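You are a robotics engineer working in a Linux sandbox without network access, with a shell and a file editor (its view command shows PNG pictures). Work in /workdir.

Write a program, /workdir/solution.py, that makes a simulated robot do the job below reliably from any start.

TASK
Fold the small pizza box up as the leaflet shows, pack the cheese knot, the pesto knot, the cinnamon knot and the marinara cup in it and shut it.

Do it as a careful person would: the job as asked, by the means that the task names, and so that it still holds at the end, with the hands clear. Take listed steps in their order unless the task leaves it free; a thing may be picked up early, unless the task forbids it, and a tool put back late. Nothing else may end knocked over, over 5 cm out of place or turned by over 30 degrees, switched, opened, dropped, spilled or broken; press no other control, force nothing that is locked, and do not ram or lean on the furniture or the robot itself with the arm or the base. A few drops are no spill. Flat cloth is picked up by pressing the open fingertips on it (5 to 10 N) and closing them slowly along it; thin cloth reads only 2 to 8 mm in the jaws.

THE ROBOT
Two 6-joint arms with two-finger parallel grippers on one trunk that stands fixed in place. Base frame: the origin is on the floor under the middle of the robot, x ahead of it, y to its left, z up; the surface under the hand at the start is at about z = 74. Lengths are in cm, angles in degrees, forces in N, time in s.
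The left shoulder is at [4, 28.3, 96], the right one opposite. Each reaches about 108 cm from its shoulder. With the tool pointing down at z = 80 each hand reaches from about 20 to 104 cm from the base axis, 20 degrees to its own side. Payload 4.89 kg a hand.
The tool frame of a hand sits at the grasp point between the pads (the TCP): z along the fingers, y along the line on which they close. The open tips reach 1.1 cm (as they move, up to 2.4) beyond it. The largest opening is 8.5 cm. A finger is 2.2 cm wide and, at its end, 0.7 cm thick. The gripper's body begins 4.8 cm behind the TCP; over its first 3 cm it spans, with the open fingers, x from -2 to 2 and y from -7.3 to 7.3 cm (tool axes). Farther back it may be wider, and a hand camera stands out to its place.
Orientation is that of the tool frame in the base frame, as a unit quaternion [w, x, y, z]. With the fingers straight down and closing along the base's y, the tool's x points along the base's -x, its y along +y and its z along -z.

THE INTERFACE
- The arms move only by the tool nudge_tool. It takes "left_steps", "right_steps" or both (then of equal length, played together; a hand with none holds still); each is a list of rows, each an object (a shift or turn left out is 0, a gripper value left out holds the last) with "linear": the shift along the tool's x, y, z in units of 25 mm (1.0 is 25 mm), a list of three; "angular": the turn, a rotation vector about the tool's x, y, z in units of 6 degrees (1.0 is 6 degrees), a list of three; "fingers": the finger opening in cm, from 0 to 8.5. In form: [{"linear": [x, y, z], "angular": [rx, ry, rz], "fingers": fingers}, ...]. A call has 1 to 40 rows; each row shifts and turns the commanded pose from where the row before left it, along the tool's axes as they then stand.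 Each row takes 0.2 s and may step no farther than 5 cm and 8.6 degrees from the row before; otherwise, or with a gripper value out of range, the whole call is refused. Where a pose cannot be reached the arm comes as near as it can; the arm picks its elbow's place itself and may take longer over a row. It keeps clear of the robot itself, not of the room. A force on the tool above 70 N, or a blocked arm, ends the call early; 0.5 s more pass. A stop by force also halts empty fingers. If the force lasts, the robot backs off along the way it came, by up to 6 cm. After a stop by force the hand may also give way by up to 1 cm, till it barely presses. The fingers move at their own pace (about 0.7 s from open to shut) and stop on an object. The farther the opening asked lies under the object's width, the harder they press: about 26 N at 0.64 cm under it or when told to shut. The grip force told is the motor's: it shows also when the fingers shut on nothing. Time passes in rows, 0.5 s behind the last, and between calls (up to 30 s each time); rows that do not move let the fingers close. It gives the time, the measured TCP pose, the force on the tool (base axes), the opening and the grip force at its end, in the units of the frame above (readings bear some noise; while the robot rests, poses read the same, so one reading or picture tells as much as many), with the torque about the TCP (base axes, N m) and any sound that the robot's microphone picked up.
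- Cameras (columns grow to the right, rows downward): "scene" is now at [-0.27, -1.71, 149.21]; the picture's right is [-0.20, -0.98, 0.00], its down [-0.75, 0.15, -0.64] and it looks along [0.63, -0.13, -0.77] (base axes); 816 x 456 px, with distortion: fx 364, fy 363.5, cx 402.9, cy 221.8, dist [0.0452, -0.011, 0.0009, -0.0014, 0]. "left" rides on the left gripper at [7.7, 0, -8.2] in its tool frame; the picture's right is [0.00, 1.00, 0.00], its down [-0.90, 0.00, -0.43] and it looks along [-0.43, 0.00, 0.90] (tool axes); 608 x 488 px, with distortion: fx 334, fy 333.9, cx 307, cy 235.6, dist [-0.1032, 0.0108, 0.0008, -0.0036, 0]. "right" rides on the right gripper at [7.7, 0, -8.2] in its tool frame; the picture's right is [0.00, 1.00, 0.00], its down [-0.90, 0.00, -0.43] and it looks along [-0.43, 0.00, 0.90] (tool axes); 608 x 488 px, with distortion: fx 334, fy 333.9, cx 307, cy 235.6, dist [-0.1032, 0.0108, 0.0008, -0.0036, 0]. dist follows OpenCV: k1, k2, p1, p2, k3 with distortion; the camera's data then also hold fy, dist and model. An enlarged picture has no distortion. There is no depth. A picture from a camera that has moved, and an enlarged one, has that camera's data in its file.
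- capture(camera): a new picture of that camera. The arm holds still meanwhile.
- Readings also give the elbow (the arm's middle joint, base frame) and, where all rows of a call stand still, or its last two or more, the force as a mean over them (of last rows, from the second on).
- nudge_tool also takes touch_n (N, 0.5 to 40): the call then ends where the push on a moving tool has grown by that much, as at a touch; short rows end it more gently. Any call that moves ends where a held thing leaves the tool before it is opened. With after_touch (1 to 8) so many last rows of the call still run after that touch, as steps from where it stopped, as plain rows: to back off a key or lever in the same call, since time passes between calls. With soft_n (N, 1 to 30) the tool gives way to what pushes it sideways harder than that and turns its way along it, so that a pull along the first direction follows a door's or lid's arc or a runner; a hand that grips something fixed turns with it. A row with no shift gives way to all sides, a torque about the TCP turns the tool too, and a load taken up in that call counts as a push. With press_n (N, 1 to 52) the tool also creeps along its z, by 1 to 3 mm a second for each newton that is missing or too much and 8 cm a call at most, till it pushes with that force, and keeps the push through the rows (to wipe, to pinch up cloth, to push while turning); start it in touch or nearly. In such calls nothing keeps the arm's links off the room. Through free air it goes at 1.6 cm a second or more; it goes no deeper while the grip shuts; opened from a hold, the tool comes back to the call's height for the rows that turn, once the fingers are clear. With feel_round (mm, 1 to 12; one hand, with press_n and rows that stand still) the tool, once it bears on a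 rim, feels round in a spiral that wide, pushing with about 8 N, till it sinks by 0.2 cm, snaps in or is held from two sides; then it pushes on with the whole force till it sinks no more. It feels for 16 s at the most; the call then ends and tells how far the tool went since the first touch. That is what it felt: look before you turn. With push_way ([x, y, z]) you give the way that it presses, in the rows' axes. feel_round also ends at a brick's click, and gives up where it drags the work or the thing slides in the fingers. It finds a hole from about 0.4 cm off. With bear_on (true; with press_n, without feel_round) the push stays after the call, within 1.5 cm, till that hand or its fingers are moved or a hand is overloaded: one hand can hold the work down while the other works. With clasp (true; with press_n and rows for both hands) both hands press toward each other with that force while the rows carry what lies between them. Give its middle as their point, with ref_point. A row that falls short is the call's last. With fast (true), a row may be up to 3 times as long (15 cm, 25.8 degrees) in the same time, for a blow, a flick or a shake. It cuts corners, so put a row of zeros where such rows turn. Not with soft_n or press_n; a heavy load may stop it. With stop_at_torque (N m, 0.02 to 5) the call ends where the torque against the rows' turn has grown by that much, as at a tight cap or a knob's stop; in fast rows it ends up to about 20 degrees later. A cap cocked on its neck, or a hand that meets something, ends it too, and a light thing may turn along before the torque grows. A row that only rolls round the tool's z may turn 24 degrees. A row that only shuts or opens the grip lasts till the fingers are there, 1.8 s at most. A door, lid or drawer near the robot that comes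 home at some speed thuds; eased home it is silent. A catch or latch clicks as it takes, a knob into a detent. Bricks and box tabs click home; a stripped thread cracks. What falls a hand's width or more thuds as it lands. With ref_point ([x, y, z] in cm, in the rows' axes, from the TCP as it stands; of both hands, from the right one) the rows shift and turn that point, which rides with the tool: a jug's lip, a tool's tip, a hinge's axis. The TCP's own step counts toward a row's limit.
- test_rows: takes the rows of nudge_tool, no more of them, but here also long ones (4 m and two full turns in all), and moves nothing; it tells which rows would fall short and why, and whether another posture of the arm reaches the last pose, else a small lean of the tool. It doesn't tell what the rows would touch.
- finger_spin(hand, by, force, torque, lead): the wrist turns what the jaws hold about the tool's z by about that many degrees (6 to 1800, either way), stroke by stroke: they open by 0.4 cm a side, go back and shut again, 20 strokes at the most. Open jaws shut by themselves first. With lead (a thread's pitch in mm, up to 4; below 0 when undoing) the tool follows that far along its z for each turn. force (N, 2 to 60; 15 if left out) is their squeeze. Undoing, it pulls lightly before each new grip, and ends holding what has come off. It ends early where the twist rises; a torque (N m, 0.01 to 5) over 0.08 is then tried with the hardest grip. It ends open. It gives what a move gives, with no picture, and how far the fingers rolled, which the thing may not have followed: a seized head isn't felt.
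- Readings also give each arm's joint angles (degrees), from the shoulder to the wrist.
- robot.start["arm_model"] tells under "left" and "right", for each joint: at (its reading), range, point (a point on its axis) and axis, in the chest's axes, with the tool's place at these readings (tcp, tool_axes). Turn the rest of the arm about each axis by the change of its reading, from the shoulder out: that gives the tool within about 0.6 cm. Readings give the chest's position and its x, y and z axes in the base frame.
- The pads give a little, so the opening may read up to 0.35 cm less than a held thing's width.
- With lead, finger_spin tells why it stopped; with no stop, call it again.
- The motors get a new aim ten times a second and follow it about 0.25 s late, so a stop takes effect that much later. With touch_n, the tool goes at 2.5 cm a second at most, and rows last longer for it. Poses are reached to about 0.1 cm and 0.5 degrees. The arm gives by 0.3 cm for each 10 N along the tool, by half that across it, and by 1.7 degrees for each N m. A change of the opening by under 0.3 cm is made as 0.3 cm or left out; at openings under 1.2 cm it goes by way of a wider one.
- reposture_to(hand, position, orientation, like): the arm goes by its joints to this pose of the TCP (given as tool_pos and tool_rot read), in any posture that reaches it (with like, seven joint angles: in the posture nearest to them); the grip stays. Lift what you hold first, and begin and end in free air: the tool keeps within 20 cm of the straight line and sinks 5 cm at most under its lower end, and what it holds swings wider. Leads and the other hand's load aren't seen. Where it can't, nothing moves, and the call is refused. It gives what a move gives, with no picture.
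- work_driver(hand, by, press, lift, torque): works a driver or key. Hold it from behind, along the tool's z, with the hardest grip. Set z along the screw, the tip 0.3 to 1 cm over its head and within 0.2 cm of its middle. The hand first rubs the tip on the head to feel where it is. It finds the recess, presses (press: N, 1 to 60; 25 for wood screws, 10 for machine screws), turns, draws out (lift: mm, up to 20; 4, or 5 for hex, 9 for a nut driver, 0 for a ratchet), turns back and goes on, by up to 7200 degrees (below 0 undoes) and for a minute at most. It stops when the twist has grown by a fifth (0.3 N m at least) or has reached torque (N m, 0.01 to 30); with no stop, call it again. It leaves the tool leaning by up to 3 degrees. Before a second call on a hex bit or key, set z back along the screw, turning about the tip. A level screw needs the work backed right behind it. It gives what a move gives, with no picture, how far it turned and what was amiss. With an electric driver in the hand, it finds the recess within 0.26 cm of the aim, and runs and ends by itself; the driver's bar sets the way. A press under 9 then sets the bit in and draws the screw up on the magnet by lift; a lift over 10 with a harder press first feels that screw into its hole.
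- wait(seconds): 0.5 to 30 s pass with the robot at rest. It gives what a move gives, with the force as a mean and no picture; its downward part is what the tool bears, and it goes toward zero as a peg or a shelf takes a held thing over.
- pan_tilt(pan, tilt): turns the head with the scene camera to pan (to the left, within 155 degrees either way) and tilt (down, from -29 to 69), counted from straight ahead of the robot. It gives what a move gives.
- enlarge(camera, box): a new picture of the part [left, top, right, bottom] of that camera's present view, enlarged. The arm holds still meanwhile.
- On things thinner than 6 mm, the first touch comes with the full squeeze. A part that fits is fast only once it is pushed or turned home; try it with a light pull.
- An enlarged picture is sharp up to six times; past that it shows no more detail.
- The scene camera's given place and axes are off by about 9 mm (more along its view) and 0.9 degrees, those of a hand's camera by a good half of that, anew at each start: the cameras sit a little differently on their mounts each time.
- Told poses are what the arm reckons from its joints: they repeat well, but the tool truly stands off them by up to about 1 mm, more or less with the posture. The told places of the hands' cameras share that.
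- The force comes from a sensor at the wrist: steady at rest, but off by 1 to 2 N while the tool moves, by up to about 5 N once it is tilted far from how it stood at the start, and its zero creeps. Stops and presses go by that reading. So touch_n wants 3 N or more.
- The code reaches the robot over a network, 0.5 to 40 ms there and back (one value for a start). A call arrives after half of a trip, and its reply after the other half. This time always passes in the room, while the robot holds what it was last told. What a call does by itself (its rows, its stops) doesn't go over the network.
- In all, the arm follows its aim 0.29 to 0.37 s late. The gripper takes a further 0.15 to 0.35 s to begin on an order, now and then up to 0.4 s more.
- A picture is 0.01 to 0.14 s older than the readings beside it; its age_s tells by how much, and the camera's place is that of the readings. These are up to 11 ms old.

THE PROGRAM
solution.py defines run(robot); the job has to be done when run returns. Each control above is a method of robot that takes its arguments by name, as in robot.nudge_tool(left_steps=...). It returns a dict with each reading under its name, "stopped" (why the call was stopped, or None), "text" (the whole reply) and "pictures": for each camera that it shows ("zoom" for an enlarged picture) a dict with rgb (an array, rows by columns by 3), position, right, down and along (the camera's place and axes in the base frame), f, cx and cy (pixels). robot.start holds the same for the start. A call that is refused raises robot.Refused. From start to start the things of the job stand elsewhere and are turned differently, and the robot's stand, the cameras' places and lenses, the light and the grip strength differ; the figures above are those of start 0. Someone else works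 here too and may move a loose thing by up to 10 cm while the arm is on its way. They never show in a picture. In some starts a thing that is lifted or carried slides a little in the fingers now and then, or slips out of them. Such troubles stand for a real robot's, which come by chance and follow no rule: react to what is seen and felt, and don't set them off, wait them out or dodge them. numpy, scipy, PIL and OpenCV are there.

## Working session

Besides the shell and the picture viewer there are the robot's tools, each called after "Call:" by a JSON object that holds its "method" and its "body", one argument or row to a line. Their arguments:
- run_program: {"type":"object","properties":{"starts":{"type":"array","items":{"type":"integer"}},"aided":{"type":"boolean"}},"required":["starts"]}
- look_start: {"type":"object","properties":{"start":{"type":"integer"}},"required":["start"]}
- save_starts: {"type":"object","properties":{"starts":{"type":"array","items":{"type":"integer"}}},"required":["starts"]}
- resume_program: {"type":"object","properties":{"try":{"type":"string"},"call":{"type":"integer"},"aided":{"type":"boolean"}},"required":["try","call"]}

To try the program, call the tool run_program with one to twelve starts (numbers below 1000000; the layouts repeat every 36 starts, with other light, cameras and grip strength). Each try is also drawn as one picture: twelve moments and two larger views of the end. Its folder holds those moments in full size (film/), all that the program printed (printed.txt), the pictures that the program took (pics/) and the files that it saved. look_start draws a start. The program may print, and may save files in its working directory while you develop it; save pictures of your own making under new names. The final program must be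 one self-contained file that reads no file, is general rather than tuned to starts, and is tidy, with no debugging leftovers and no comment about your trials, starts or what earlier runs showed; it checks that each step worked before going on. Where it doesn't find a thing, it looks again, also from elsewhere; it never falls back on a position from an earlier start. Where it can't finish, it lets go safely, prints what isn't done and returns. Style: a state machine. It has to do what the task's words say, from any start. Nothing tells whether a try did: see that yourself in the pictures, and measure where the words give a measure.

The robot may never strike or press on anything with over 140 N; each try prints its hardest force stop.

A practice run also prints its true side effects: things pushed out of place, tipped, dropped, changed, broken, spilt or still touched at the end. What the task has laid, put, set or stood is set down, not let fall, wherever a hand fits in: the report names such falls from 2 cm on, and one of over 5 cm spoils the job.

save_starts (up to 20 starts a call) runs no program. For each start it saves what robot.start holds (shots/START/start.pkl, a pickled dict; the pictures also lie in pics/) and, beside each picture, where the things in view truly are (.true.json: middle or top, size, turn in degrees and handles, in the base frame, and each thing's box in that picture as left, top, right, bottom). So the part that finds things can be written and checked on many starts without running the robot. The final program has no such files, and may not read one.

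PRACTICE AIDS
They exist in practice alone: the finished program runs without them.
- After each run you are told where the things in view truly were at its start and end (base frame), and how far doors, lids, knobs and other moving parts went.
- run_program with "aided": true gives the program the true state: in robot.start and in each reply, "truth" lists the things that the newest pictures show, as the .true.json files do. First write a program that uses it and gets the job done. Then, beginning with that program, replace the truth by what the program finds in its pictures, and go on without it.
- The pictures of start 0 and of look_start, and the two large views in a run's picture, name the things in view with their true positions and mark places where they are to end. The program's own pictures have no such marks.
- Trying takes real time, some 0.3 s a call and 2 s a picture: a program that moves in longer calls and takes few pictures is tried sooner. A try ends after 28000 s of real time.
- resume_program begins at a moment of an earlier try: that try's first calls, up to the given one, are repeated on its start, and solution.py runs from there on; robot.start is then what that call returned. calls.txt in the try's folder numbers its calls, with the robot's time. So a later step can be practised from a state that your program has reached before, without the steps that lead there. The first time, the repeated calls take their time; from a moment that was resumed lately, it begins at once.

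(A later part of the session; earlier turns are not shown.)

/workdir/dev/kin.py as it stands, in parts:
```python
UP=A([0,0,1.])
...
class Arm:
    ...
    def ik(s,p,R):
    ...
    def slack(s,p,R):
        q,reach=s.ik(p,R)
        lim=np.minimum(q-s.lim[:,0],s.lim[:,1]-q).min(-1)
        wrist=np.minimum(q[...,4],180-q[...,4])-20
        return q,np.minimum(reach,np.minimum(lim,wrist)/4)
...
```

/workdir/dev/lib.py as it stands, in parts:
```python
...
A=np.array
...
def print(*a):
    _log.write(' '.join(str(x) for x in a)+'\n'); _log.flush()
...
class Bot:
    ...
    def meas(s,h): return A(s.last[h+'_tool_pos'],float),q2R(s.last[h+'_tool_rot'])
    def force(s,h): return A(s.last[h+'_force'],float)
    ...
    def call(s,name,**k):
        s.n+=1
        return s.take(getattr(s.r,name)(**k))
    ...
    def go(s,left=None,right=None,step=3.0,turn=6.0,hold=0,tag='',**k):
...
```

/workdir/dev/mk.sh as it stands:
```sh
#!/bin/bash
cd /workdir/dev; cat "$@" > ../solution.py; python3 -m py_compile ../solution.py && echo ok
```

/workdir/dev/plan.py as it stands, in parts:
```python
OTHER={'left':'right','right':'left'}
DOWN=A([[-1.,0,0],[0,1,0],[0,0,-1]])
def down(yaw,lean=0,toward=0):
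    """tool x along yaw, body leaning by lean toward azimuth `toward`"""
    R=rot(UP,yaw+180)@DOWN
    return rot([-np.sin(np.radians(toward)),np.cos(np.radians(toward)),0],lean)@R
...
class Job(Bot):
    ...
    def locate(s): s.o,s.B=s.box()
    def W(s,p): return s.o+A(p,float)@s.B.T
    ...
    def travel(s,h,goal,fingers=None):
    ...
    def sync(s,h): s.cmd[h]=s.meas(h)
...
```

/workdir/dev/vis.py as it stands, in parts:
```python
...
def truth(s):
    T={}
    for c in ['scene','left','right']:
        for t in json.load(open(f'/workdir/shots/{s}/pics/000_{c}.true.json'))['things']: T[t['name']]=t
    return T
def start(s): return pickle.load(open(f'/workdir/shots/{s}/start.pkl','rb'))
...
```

View /workdir/pics/parked.png

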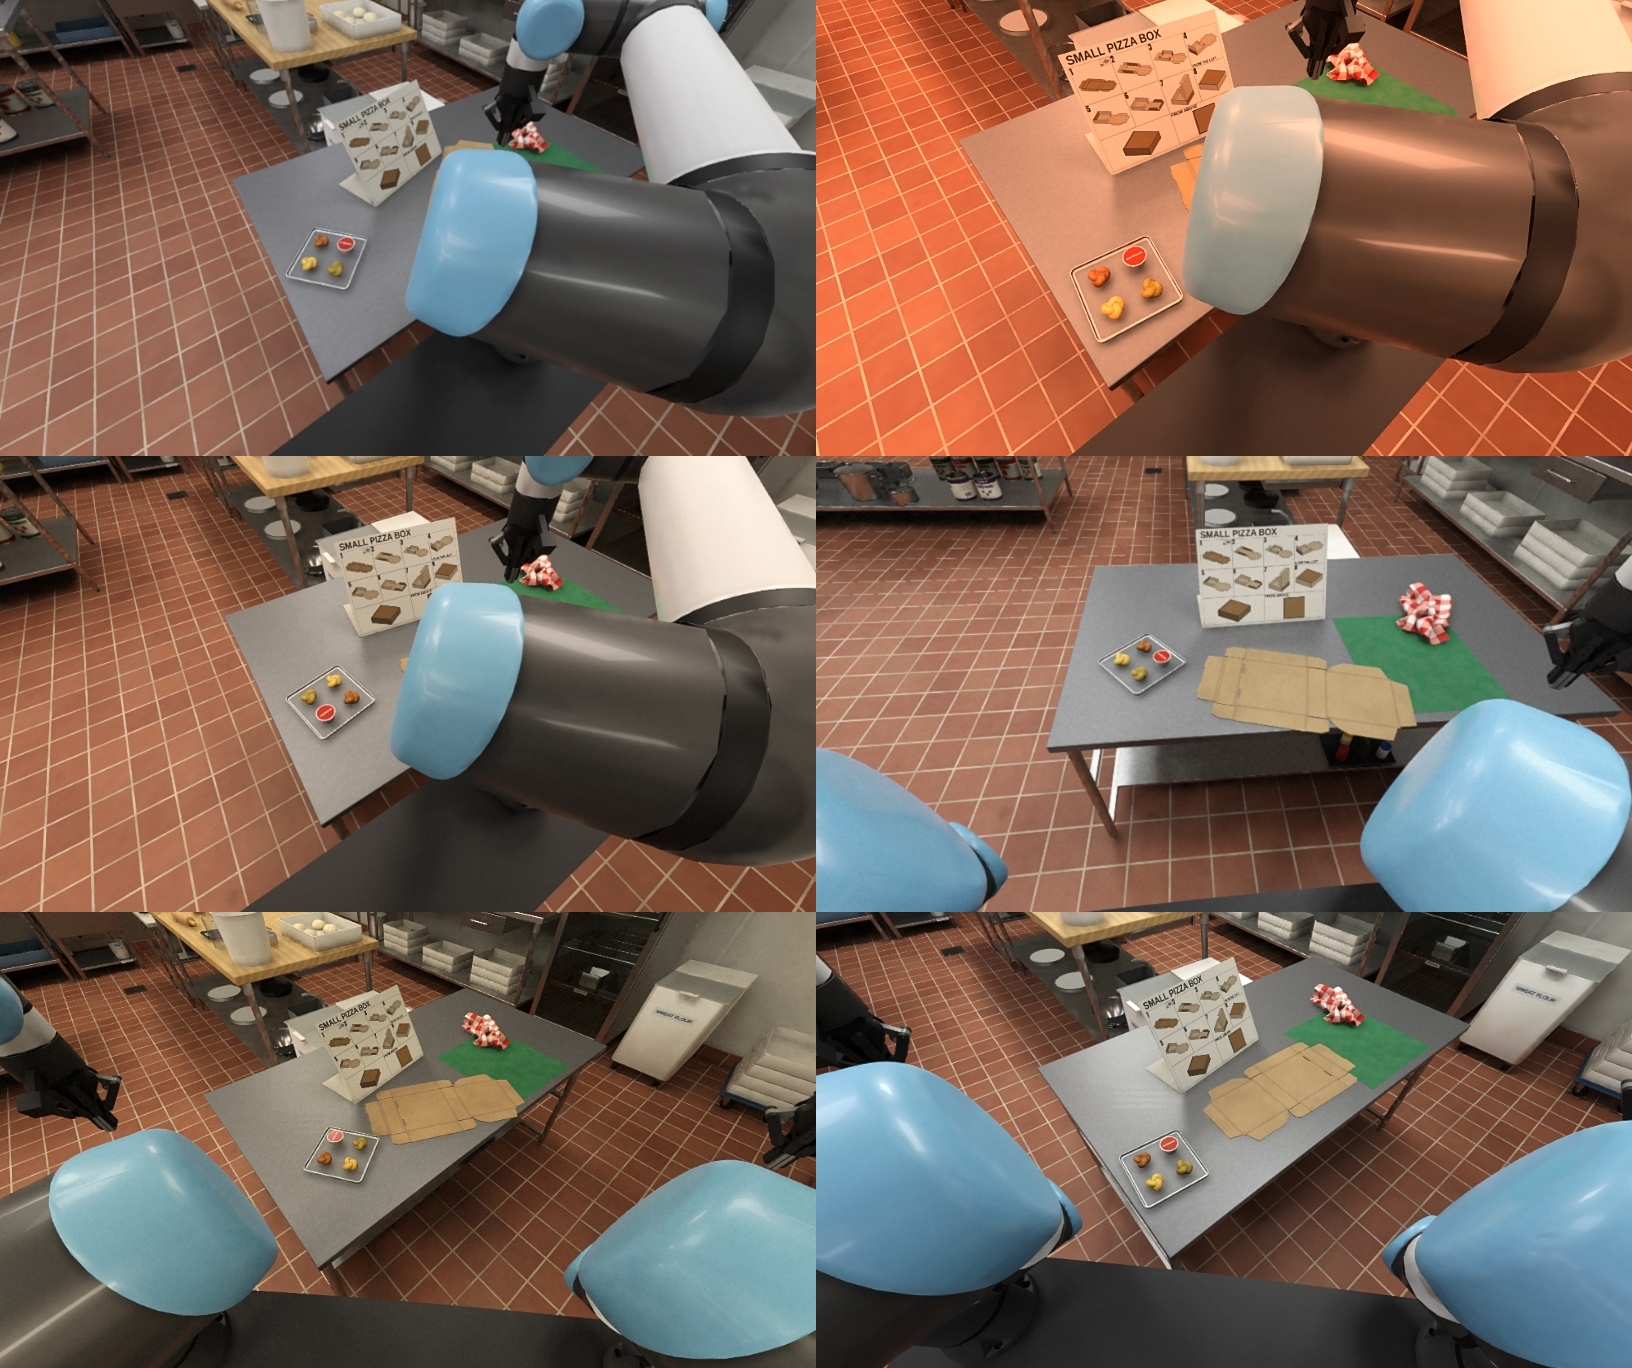

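```bash
cd /workdir; cat > dev/m1.py <<'E'
import pickle, numpy as np, cv2, sys
from PIL import Image
sys.path.insert(0,'/workdir/dev')
from vis import *
tiles=[start(s)['pictures']['scene']['rgb'] for s in (2,3,31,7,9,10)]
Image.fromarray(np.vstack([np.hstack(tiles[i*2:i*2+2]) for i in range(3)])).save('/workdir/pics/startB.png')
tiles=[]
for s in (3,23,29):
    D=pickle.load(open(f'/workdir/runs/038_start{s}/data.pkl','rb'))
    for i in (1,4,7): tiles.append(D[i][2]['pictures'][D[i][1]]['rgb'])
Image.fromarray(np.vstack([np.hstack(tiles[i*3:i*3+3]) for i in range(3)])).save('/workdir/pics/hand.png')
E
python3 dev/m1.py
```

```text
(no output)
```

View /workdir/pics/startB.png

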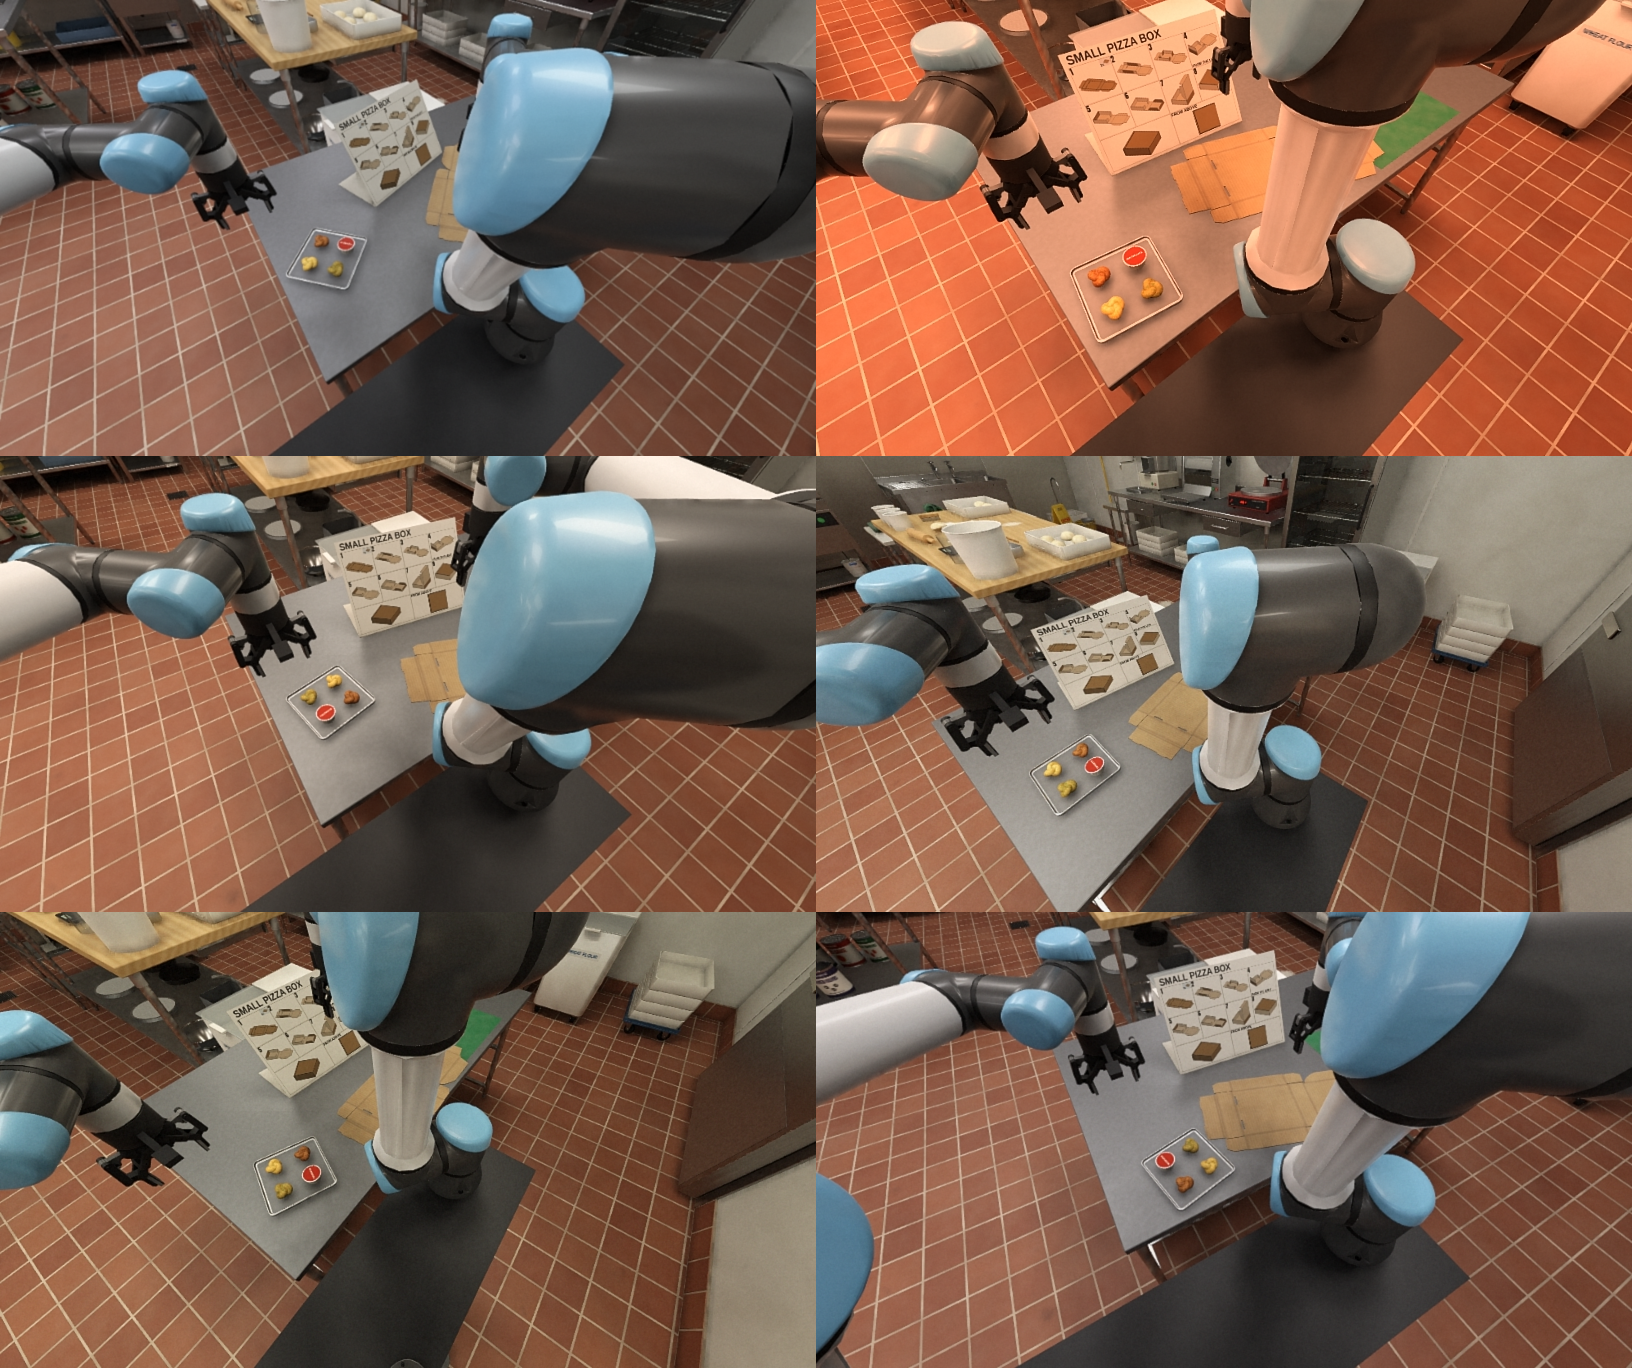

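View /workdir/pics/hand.png

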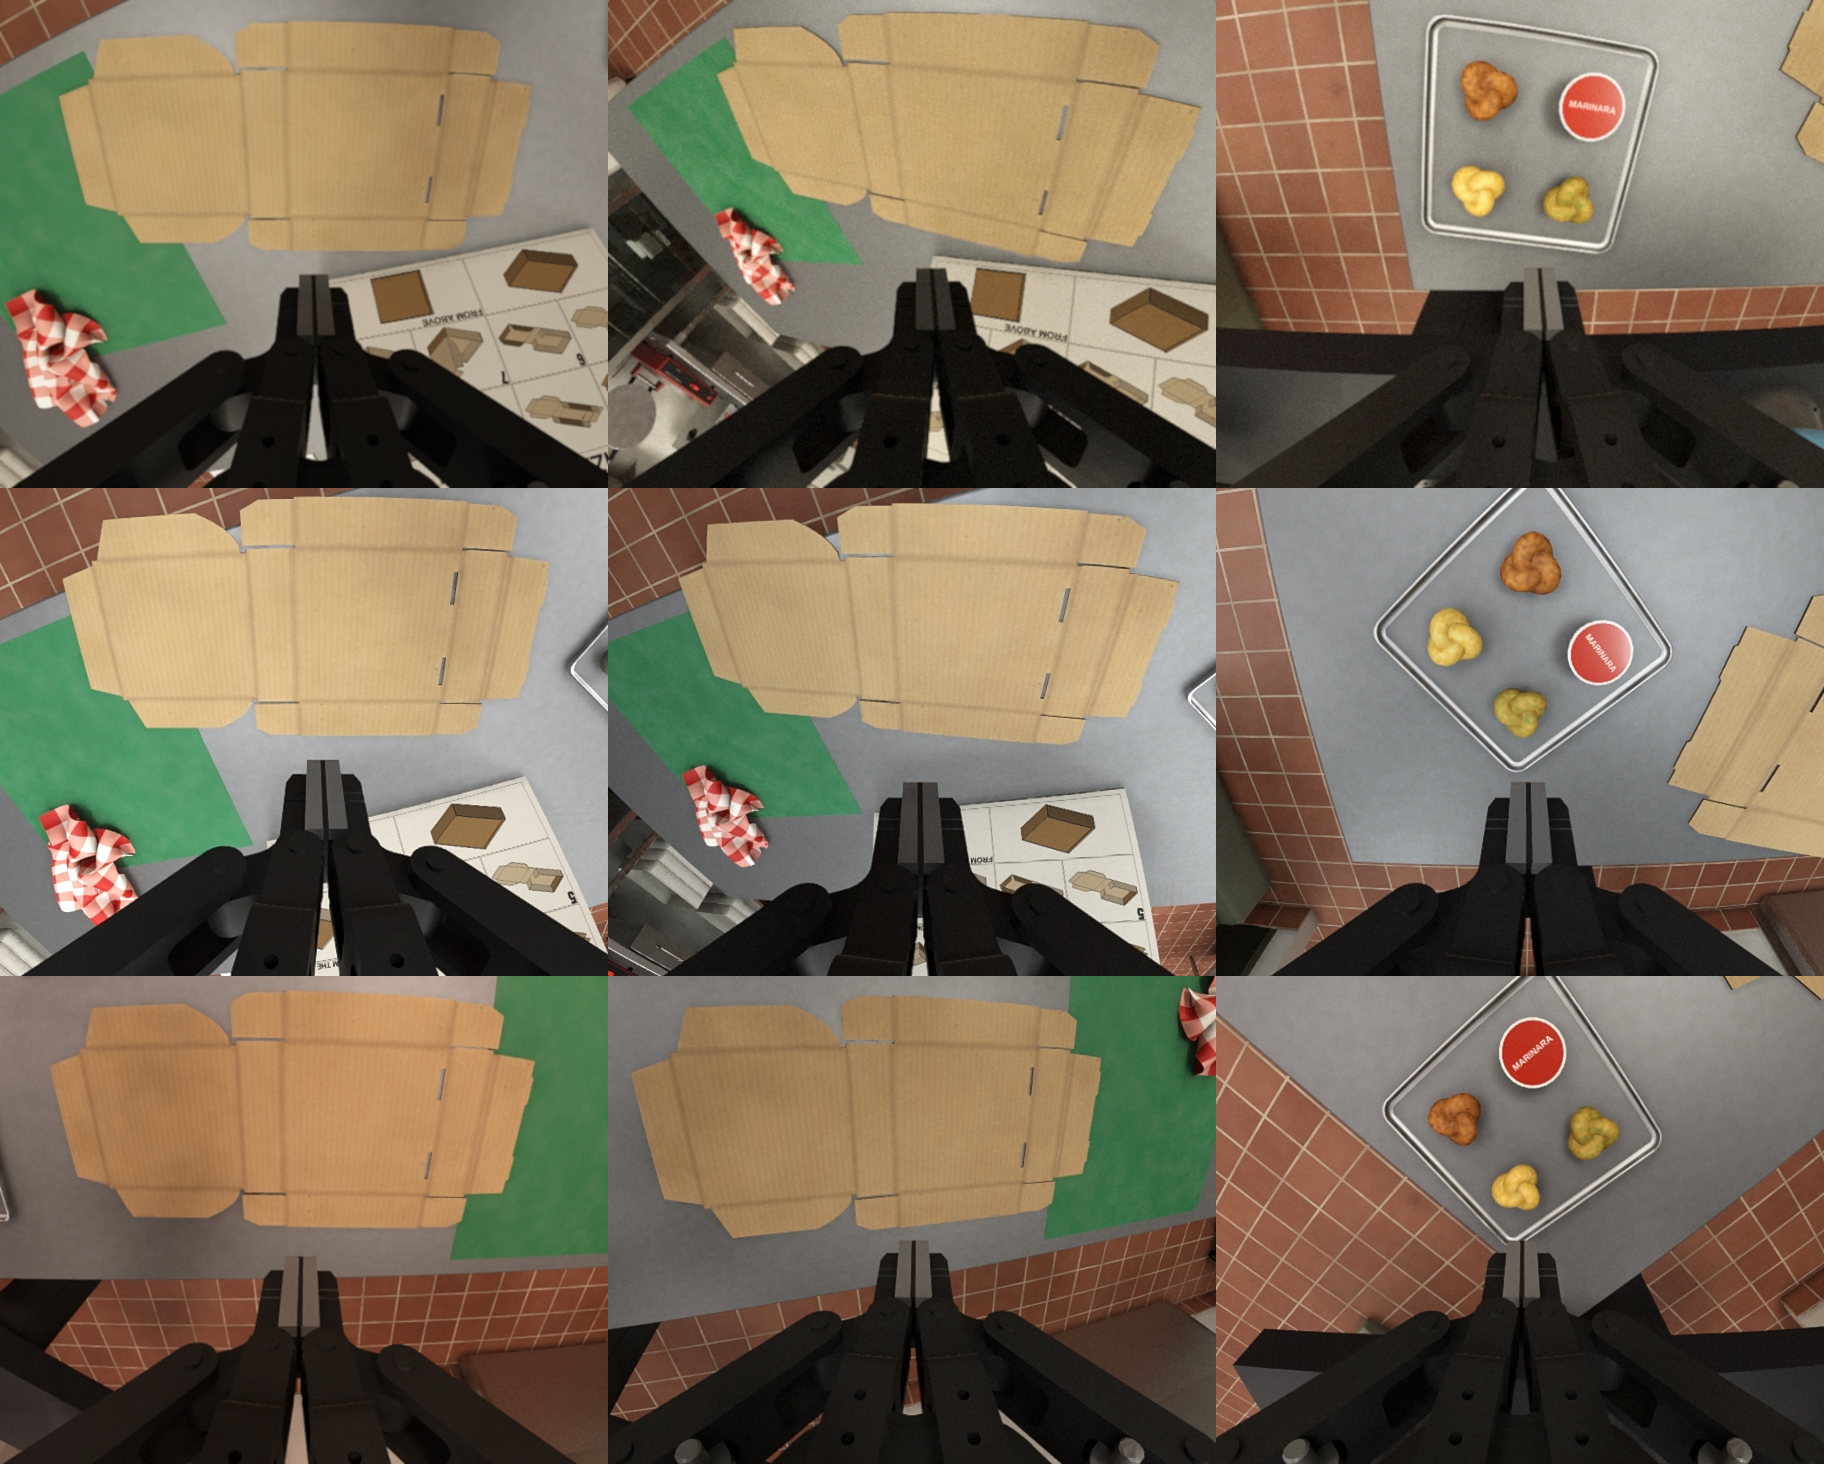

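```bash
cd /workdir; python3 - <<'E'
import sys; sys.path.insert(0,'dev')
from vis import *
from PIL import Image
names={}
for s in range(36):
    for n,t in truth(s).items(): names.setdefault(n,[]).append(t)
for n,v in names.items(): print(n,len(v), {k:x for k,x in v[0].items() if k not in('name','box')} if 'pizza box ' not in n else '')
for s in range(0,36,3):
    d=start(s); out=[]
    for h in('left','right'):
        p=d['pictures'][h]; from scipy.spatial.transform import Rotation as R
        q=d[h+'_tool_rot']; M=R.from_quat([*q[1:],q[0]]).as_matrix()
        out.append((np.round(M.T@(p['position']-np.array(d[h+'_tool_pos'])),1),np.round(M.T@p['along'],2),p['f']))
    print(s,out,d['head pan, tilt'],d['left_tool_pos'],d['right_tool_pos'])
tiles=[start(s)['pictures']['right']['rgb'] for s in (0,2,29)]
Image.fromarray(np.hstack(tiles)).save('pics/open.png')
E
```

```text
small pizza box 36 {'centre': [78.5, -23.0, 74.1], 'size': [18.3, 19.3, 0.3], 'yaw': -136.0, 'tilt': 0, 'foot_top_z': [74.0, 74.3]}
cheese knot 36 {'centre': [51.6, 12.8, 75.7], 'size': [4.8, 4.6, 2.7], 'yaw': -92.0, 'tilt': 0, 'foot_top_z': [74.4, 77.1]}
small pizza box inside 36 
pesto knot 36 {'centre': [51.3, 4.4, 75.7], 'size': [4.8, 4.6, 2.7], 'yaw': -42.0, 'tilt': 0, 'foot_top_z': [74.4, 77.1]}
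cinnamon knot 36 {'centre': [60.0, 12.6, 75.7], 'size': [4.8, 4.6, 2.7], 'yaw': 8.0, 'tilt': 0, 'foot_top_z': [74.4, 77.1]}
marinara cup 36 {'centre': [59.7, 4.2, 75.7], 'size': [5.2, 5.2, 2.7], 'yaw': -92.0, 'tilt': 0, 'foot_top_z': [74.4, 77.1]}
small pizza box right front ear 32 
order tray 31 {'centre': [55.6, 8.5, 74.6], 'size': [19.0, 19.0, 1.2], 'yaw': -92.0, 'tilt': 0, 'foot_top_z': [74.0, 75.2]}
small pizza box inner wall 26 
small pizza box wall top 31 
small pizza box front wall 33 
small pizza box right side 35 
small pizza box left front ear 17 
small pizza box right back ear 28 
small pizza box right lid wing 20 
small pizza box back wall 32 
small pizza box lid 10 
small pizza box lid flap 2 
small pizza box left lid wing 4 
small pizza box left back ear 12 
small pizza box left side 26 
box leaflet 7 {'centre': [76.3, -48.5, 87.3], 'size': [42.0, 19.3, 26.5], 'yaw': -96.0, 'tilt': 0, 'foot_top_z': [74.0, 100.5]}
0 [(array([ 7.7, -0.1, -8.2]), array([-0.43,  0.  ,  0.9 ]), 334.0), (array([ 7.7, -0.1, -8.1]), array([-0.43, -0.  ,  0.9 ]), 334.0)] [-11.6, 50.2] [57.27, 20.83, 107.13] [52.38, -20.05, 107.61]
3 [(array([ 7.7,  0. , -8.2]), array([-0.43, -0.  ,  0.9 ]), 334.0), (array([ 7.7,  0.1, -8.1]), array([-0.43, -0.  ,  0.9 ]), 334.0)] [-38.4, 54.5] [46.7, -8.29, 97.6] [51.87, -55.35, 99.85]
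6 [(array([ 7.7, -0. , -8.2]), array([-0.43, -0.  ,  0.9 ]), 334.0), (array([ 7.6, -0. , -8.1]), array([-0.43, -0.  ,  0.9 ]), 334.0)] [8.3, 50.7] [58.24, 28.91, 103.16] [54.21, -14.05, 99.09]
9 [(array([ 7.7,  0. , -8.2]), array([-0.43, -0.  ,  0.9 ]), 334.0), (array([ 7.6,  0. , -8.1]), array([-0.43, -0.  ,  0.9 ]), 334.0)] [-54.8, 54.0] [47.25, -3.96, 99.44] [50.35, -54.93, 105.89]
12 [(array([ 7.7,  0. , -8.2]), array([-0.43, -0.  ,  0.9 ]), 334.0), (array([ 7.7, -0.1, -8.1]), array([-0.43,  0.  ,  0.9 ]), 334.0)] [7.3, 50.2] [64.57, 42.51, 106.67] [51.73, -21.56, 104.48]
15 [(array([ 7.7, -0. , -8.2]), array([-0.43, -0.  ,  0.9 ]), 334.0), (array([ 7.6, -0.1, -8.1]), array([-0.43,  0.  ,  0.9 ]), 334.0)] [1.5, 49.2] [63.67, 29.88, 107.09] [50.46, -24.35, 107.95]
18 [(array([ 7.7,  0. , -8.2]), array([-0.43, -0.  ,  0.9 ]), 334.0), (array([ 7.8, -0. , -8.1]), array([-0.43,  0.  ,  0.9 ]), 334.0)] [-12.7, 52.9] [61.76, 20.66, 104.57] [50.49, -24.27, 106.64]
21 [(array([ 7.7,  0. , -8.2]), array([-0.43, -0.  ,  0.9 ]), 334.0), (array([ 7.6,  0.1, -8.1]), array([-0.43, -0.  ,  0.9 ]), 334.0)] [-7.7, 47.5] [61.57, 29.29, 99.63] [59.56, -21.93, 97.49]
24 [(array([ 7.7,  0. , -8.2]), array([-0.43, -0.  ,  0.9 ]), 334.0), (array([ 7.6,  0.1, -8.1]), array([-0.43, -0.  ,  0.9 ]), 334.0)] [1.8, 48.2] [67.26, 28.61, 103.69] [71.47, -29.16, 97.96]
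27 [(array([ 7.7,  0. , -8.2]), array([-0.43, -0.  ,  0.9 ]), 334.0), (array([ 7.6,  0. , -8.1]), array([-0.43, -0.  ,  0.9 ]), 334.0)] [-0.7, 49.6] [65.48, 30.11, 102.27] [63.66, -25.07, 104.89]
30 [(array([ 7.7, -0. , -8.2]), array([-0.43,  0.  ,  0.9 ]), 334.0), (array([ 7.6, -0. , -8.1]), array([-0.43, -0.  ,  0.9 ]), 334.0)] [-42.4, 53.8] [55.37, -8.71, 100.01] [39.89, -46.17, 104.49]
33 [(array([ 7.7,  0. , -8.2]), array([-0.43, -0.  ,  0.9 ]), 334.0), (array([ 7.9, -0. , -8.1]), array([-0.43, -0.  ,  0.9 ]), 334.0)] [9.9, 54.6] [67.72, 42.21, 101.24] [55.37, -8.79, 99.32]
```

View /workdir/pics/open.png

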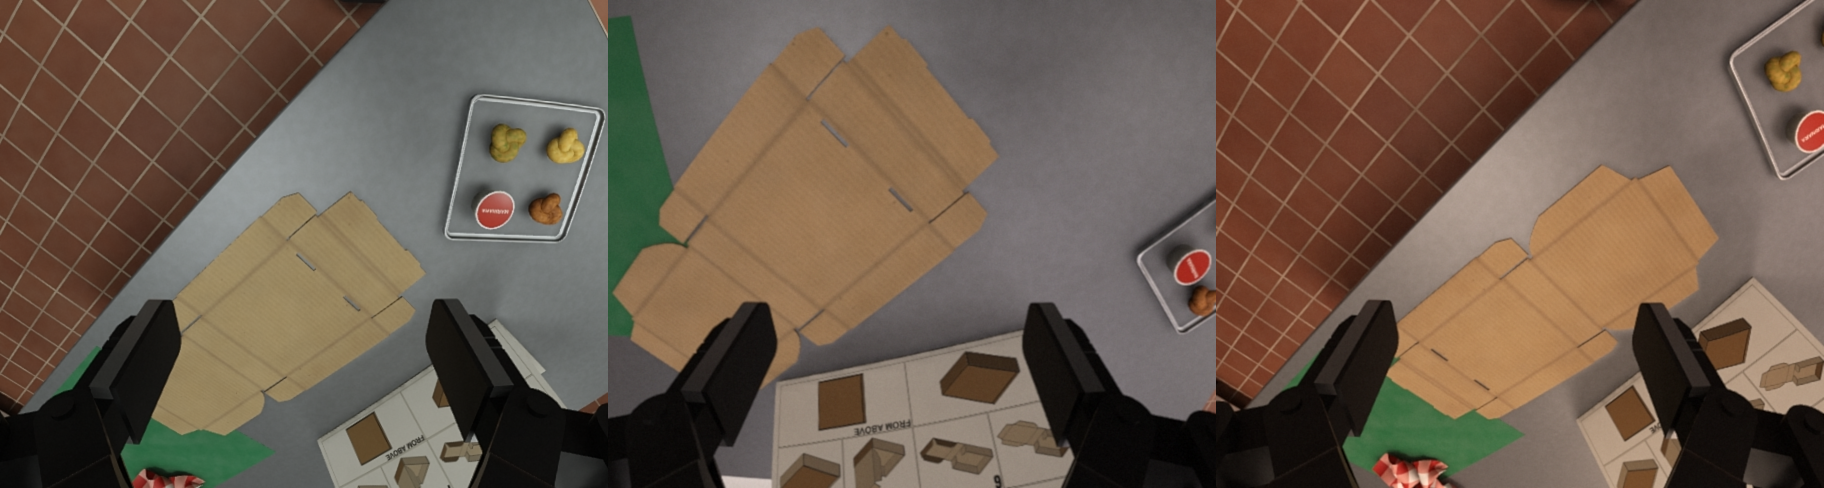

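```bash
cd /workdir; cat > dev/e11.py <<'E'
import pickle
def run(robot):
    s=Job(robot); s.locate(); s.F0=0; data=[]
    def shot(c,tag):
        r=s.call('capture',camera=c); data.append((tag,c,{k:v for k,v in r.items() if k!='text'},dict(s.T)))
    s.go(**{h:[(A([*s.cmd[h][0][:2],120.]),s.cmd[h][1])] for h in OTHER},step=4,hold=1)
    for h in OTHER: shot(h,'up')
    s.go(**{h:[(s.cmd[h][0]+[0,-25,4],s.cmd[h][1])] for h in OTHER},step=4,hold=1)
    for h in OTHER: shot(h,'over')
    def lookpose(h,target,d,yaws):
        best=None
        for yaw in yaws:
            for lean in(0,15,30,45):
                v=s.arm[h].base-target; R=down(yaw,lean,np.degrees(np.arctan2(v[1],v[0])))
                p=target-R@A([-.3,0,.954])*d-R@A([7.7,0,-8.2])
                if s.arm[h].slack(p,R)[1]>1.5:
                    if best is None or lean<best[0]: best=(lean,p,R)
                    break
        return best and best[1:]
    yaw=s.T['small pizza box']['yaw']; s.ceiling=28
    s.travel('left',(A([45,40,115.]),DOWN))
    for h in('right','left'):
        for tgt,d,yaws in(((0,7,0),42,[yaw]),((0,7,0),42,[yaw+180]),((0,0,0),42,[yaw+90,yaw-90])):
            g=lookpose(h,s.W(tgt),d,yaws)
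            if g: s.travel(h,g); s.go(**{h:[s.cmd[h]]},hold=1); shot(h,'blank')
        if h=='right': s.travel(h,(A([40,-60,112.]),DOWN))
    h='left'
    if s.arm[h].slack(s.W((0,0,10)),DOWN)[1]<5: s.travel(h,(A([45,40,115.]),DOWN)); h='right'
    g=lookpose(h,A(s.T['order tray']['centre']),30,[0,90,180,270]); s.travel(h,g); s.go(**{h:[s.cmd[h]]},hold=1); shot(h,'tray')
    s.ceiling=9
    for name,limit,slot in(('cheese knot',1.0,(3.4,3.4)),('pesto knot',3,(-3.4,3.4)),('cinnamon knot',5,(3.4,-3.4)),('marinara cup',2,(-3.4,-3.4))):
        c=A(s.T[name]['centre']); ty=s.T['order tray']['yaw']+45
        R=min((down(ty+k) for k in(0,90,180,270)),key=lambda R:abs(s.arm[h].ik(c,R)[0][5]))
        p=A([c[0],c[1],74.4+.6+2.05]); s.travel(h,(p+UP*9,R),7); s.go(**{h:[s.cmd[h]]},hold=1); shot(h,'hover')
        s.sync(h); s.go(**{h:[(p,R)]},hold=2,step=2); F0=s.force(h); op=5.8
        while op>3:
            r=s.go(**{h:[(p,R,op)]},hold=2); print('   ## close',name,op,r[h+'_opening'],r[h+'_grasp_force'],s.force(h))
            if r[h+'_grasp_force']>limit: break
            op-=.31
        r=s.go(**{h:[(p+UP*8,R)]},hold=3,step=1.5); print('   ## lifted',r[h+'_opening'],r[h+'_grasp_force'],s.force(h)); shot(h,'held'); print('   ##',A(s.T[name]['centre'])-s.meas(h)[0],s.T[name]['size'])
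        s.locate(); q=s.W((*slot,.3+.6+2.05+.1)); R1=min((s.B@down(45+k) for k in(0,90,180,270)),key=lambda R:abs(s.arm[h].ik(q,R)[0][5]))
        s.go(**{h:[(q+UP*8,R1)]},hold=2); shot(h,'carried'); print('   ##',A(s.T[name]['centre'])-s.meas(h)[0])
        r=s.go(**{h:[(q,R1)]},hold=2,step=1.5); print('   ## down',r[h+'_opening'],r[h+'_grasp_force'],s.force(h))
        s.go(**{h:[(q,R1,op+1.2)]},hold=3); s.go(**{h:[(q+UP*9,R1)]},hold=1); s.sync(h); shot(h,'placed'); print('   ## at',s.B.T@(A(s.T[name]['centre'])-s.o),s.T[name]['size'])
    pickle.dump(data,open('data.pkl','wb'))
E
dev/mk.sh lib.py kin.py plan.py e11.py
```

```text
ok
```

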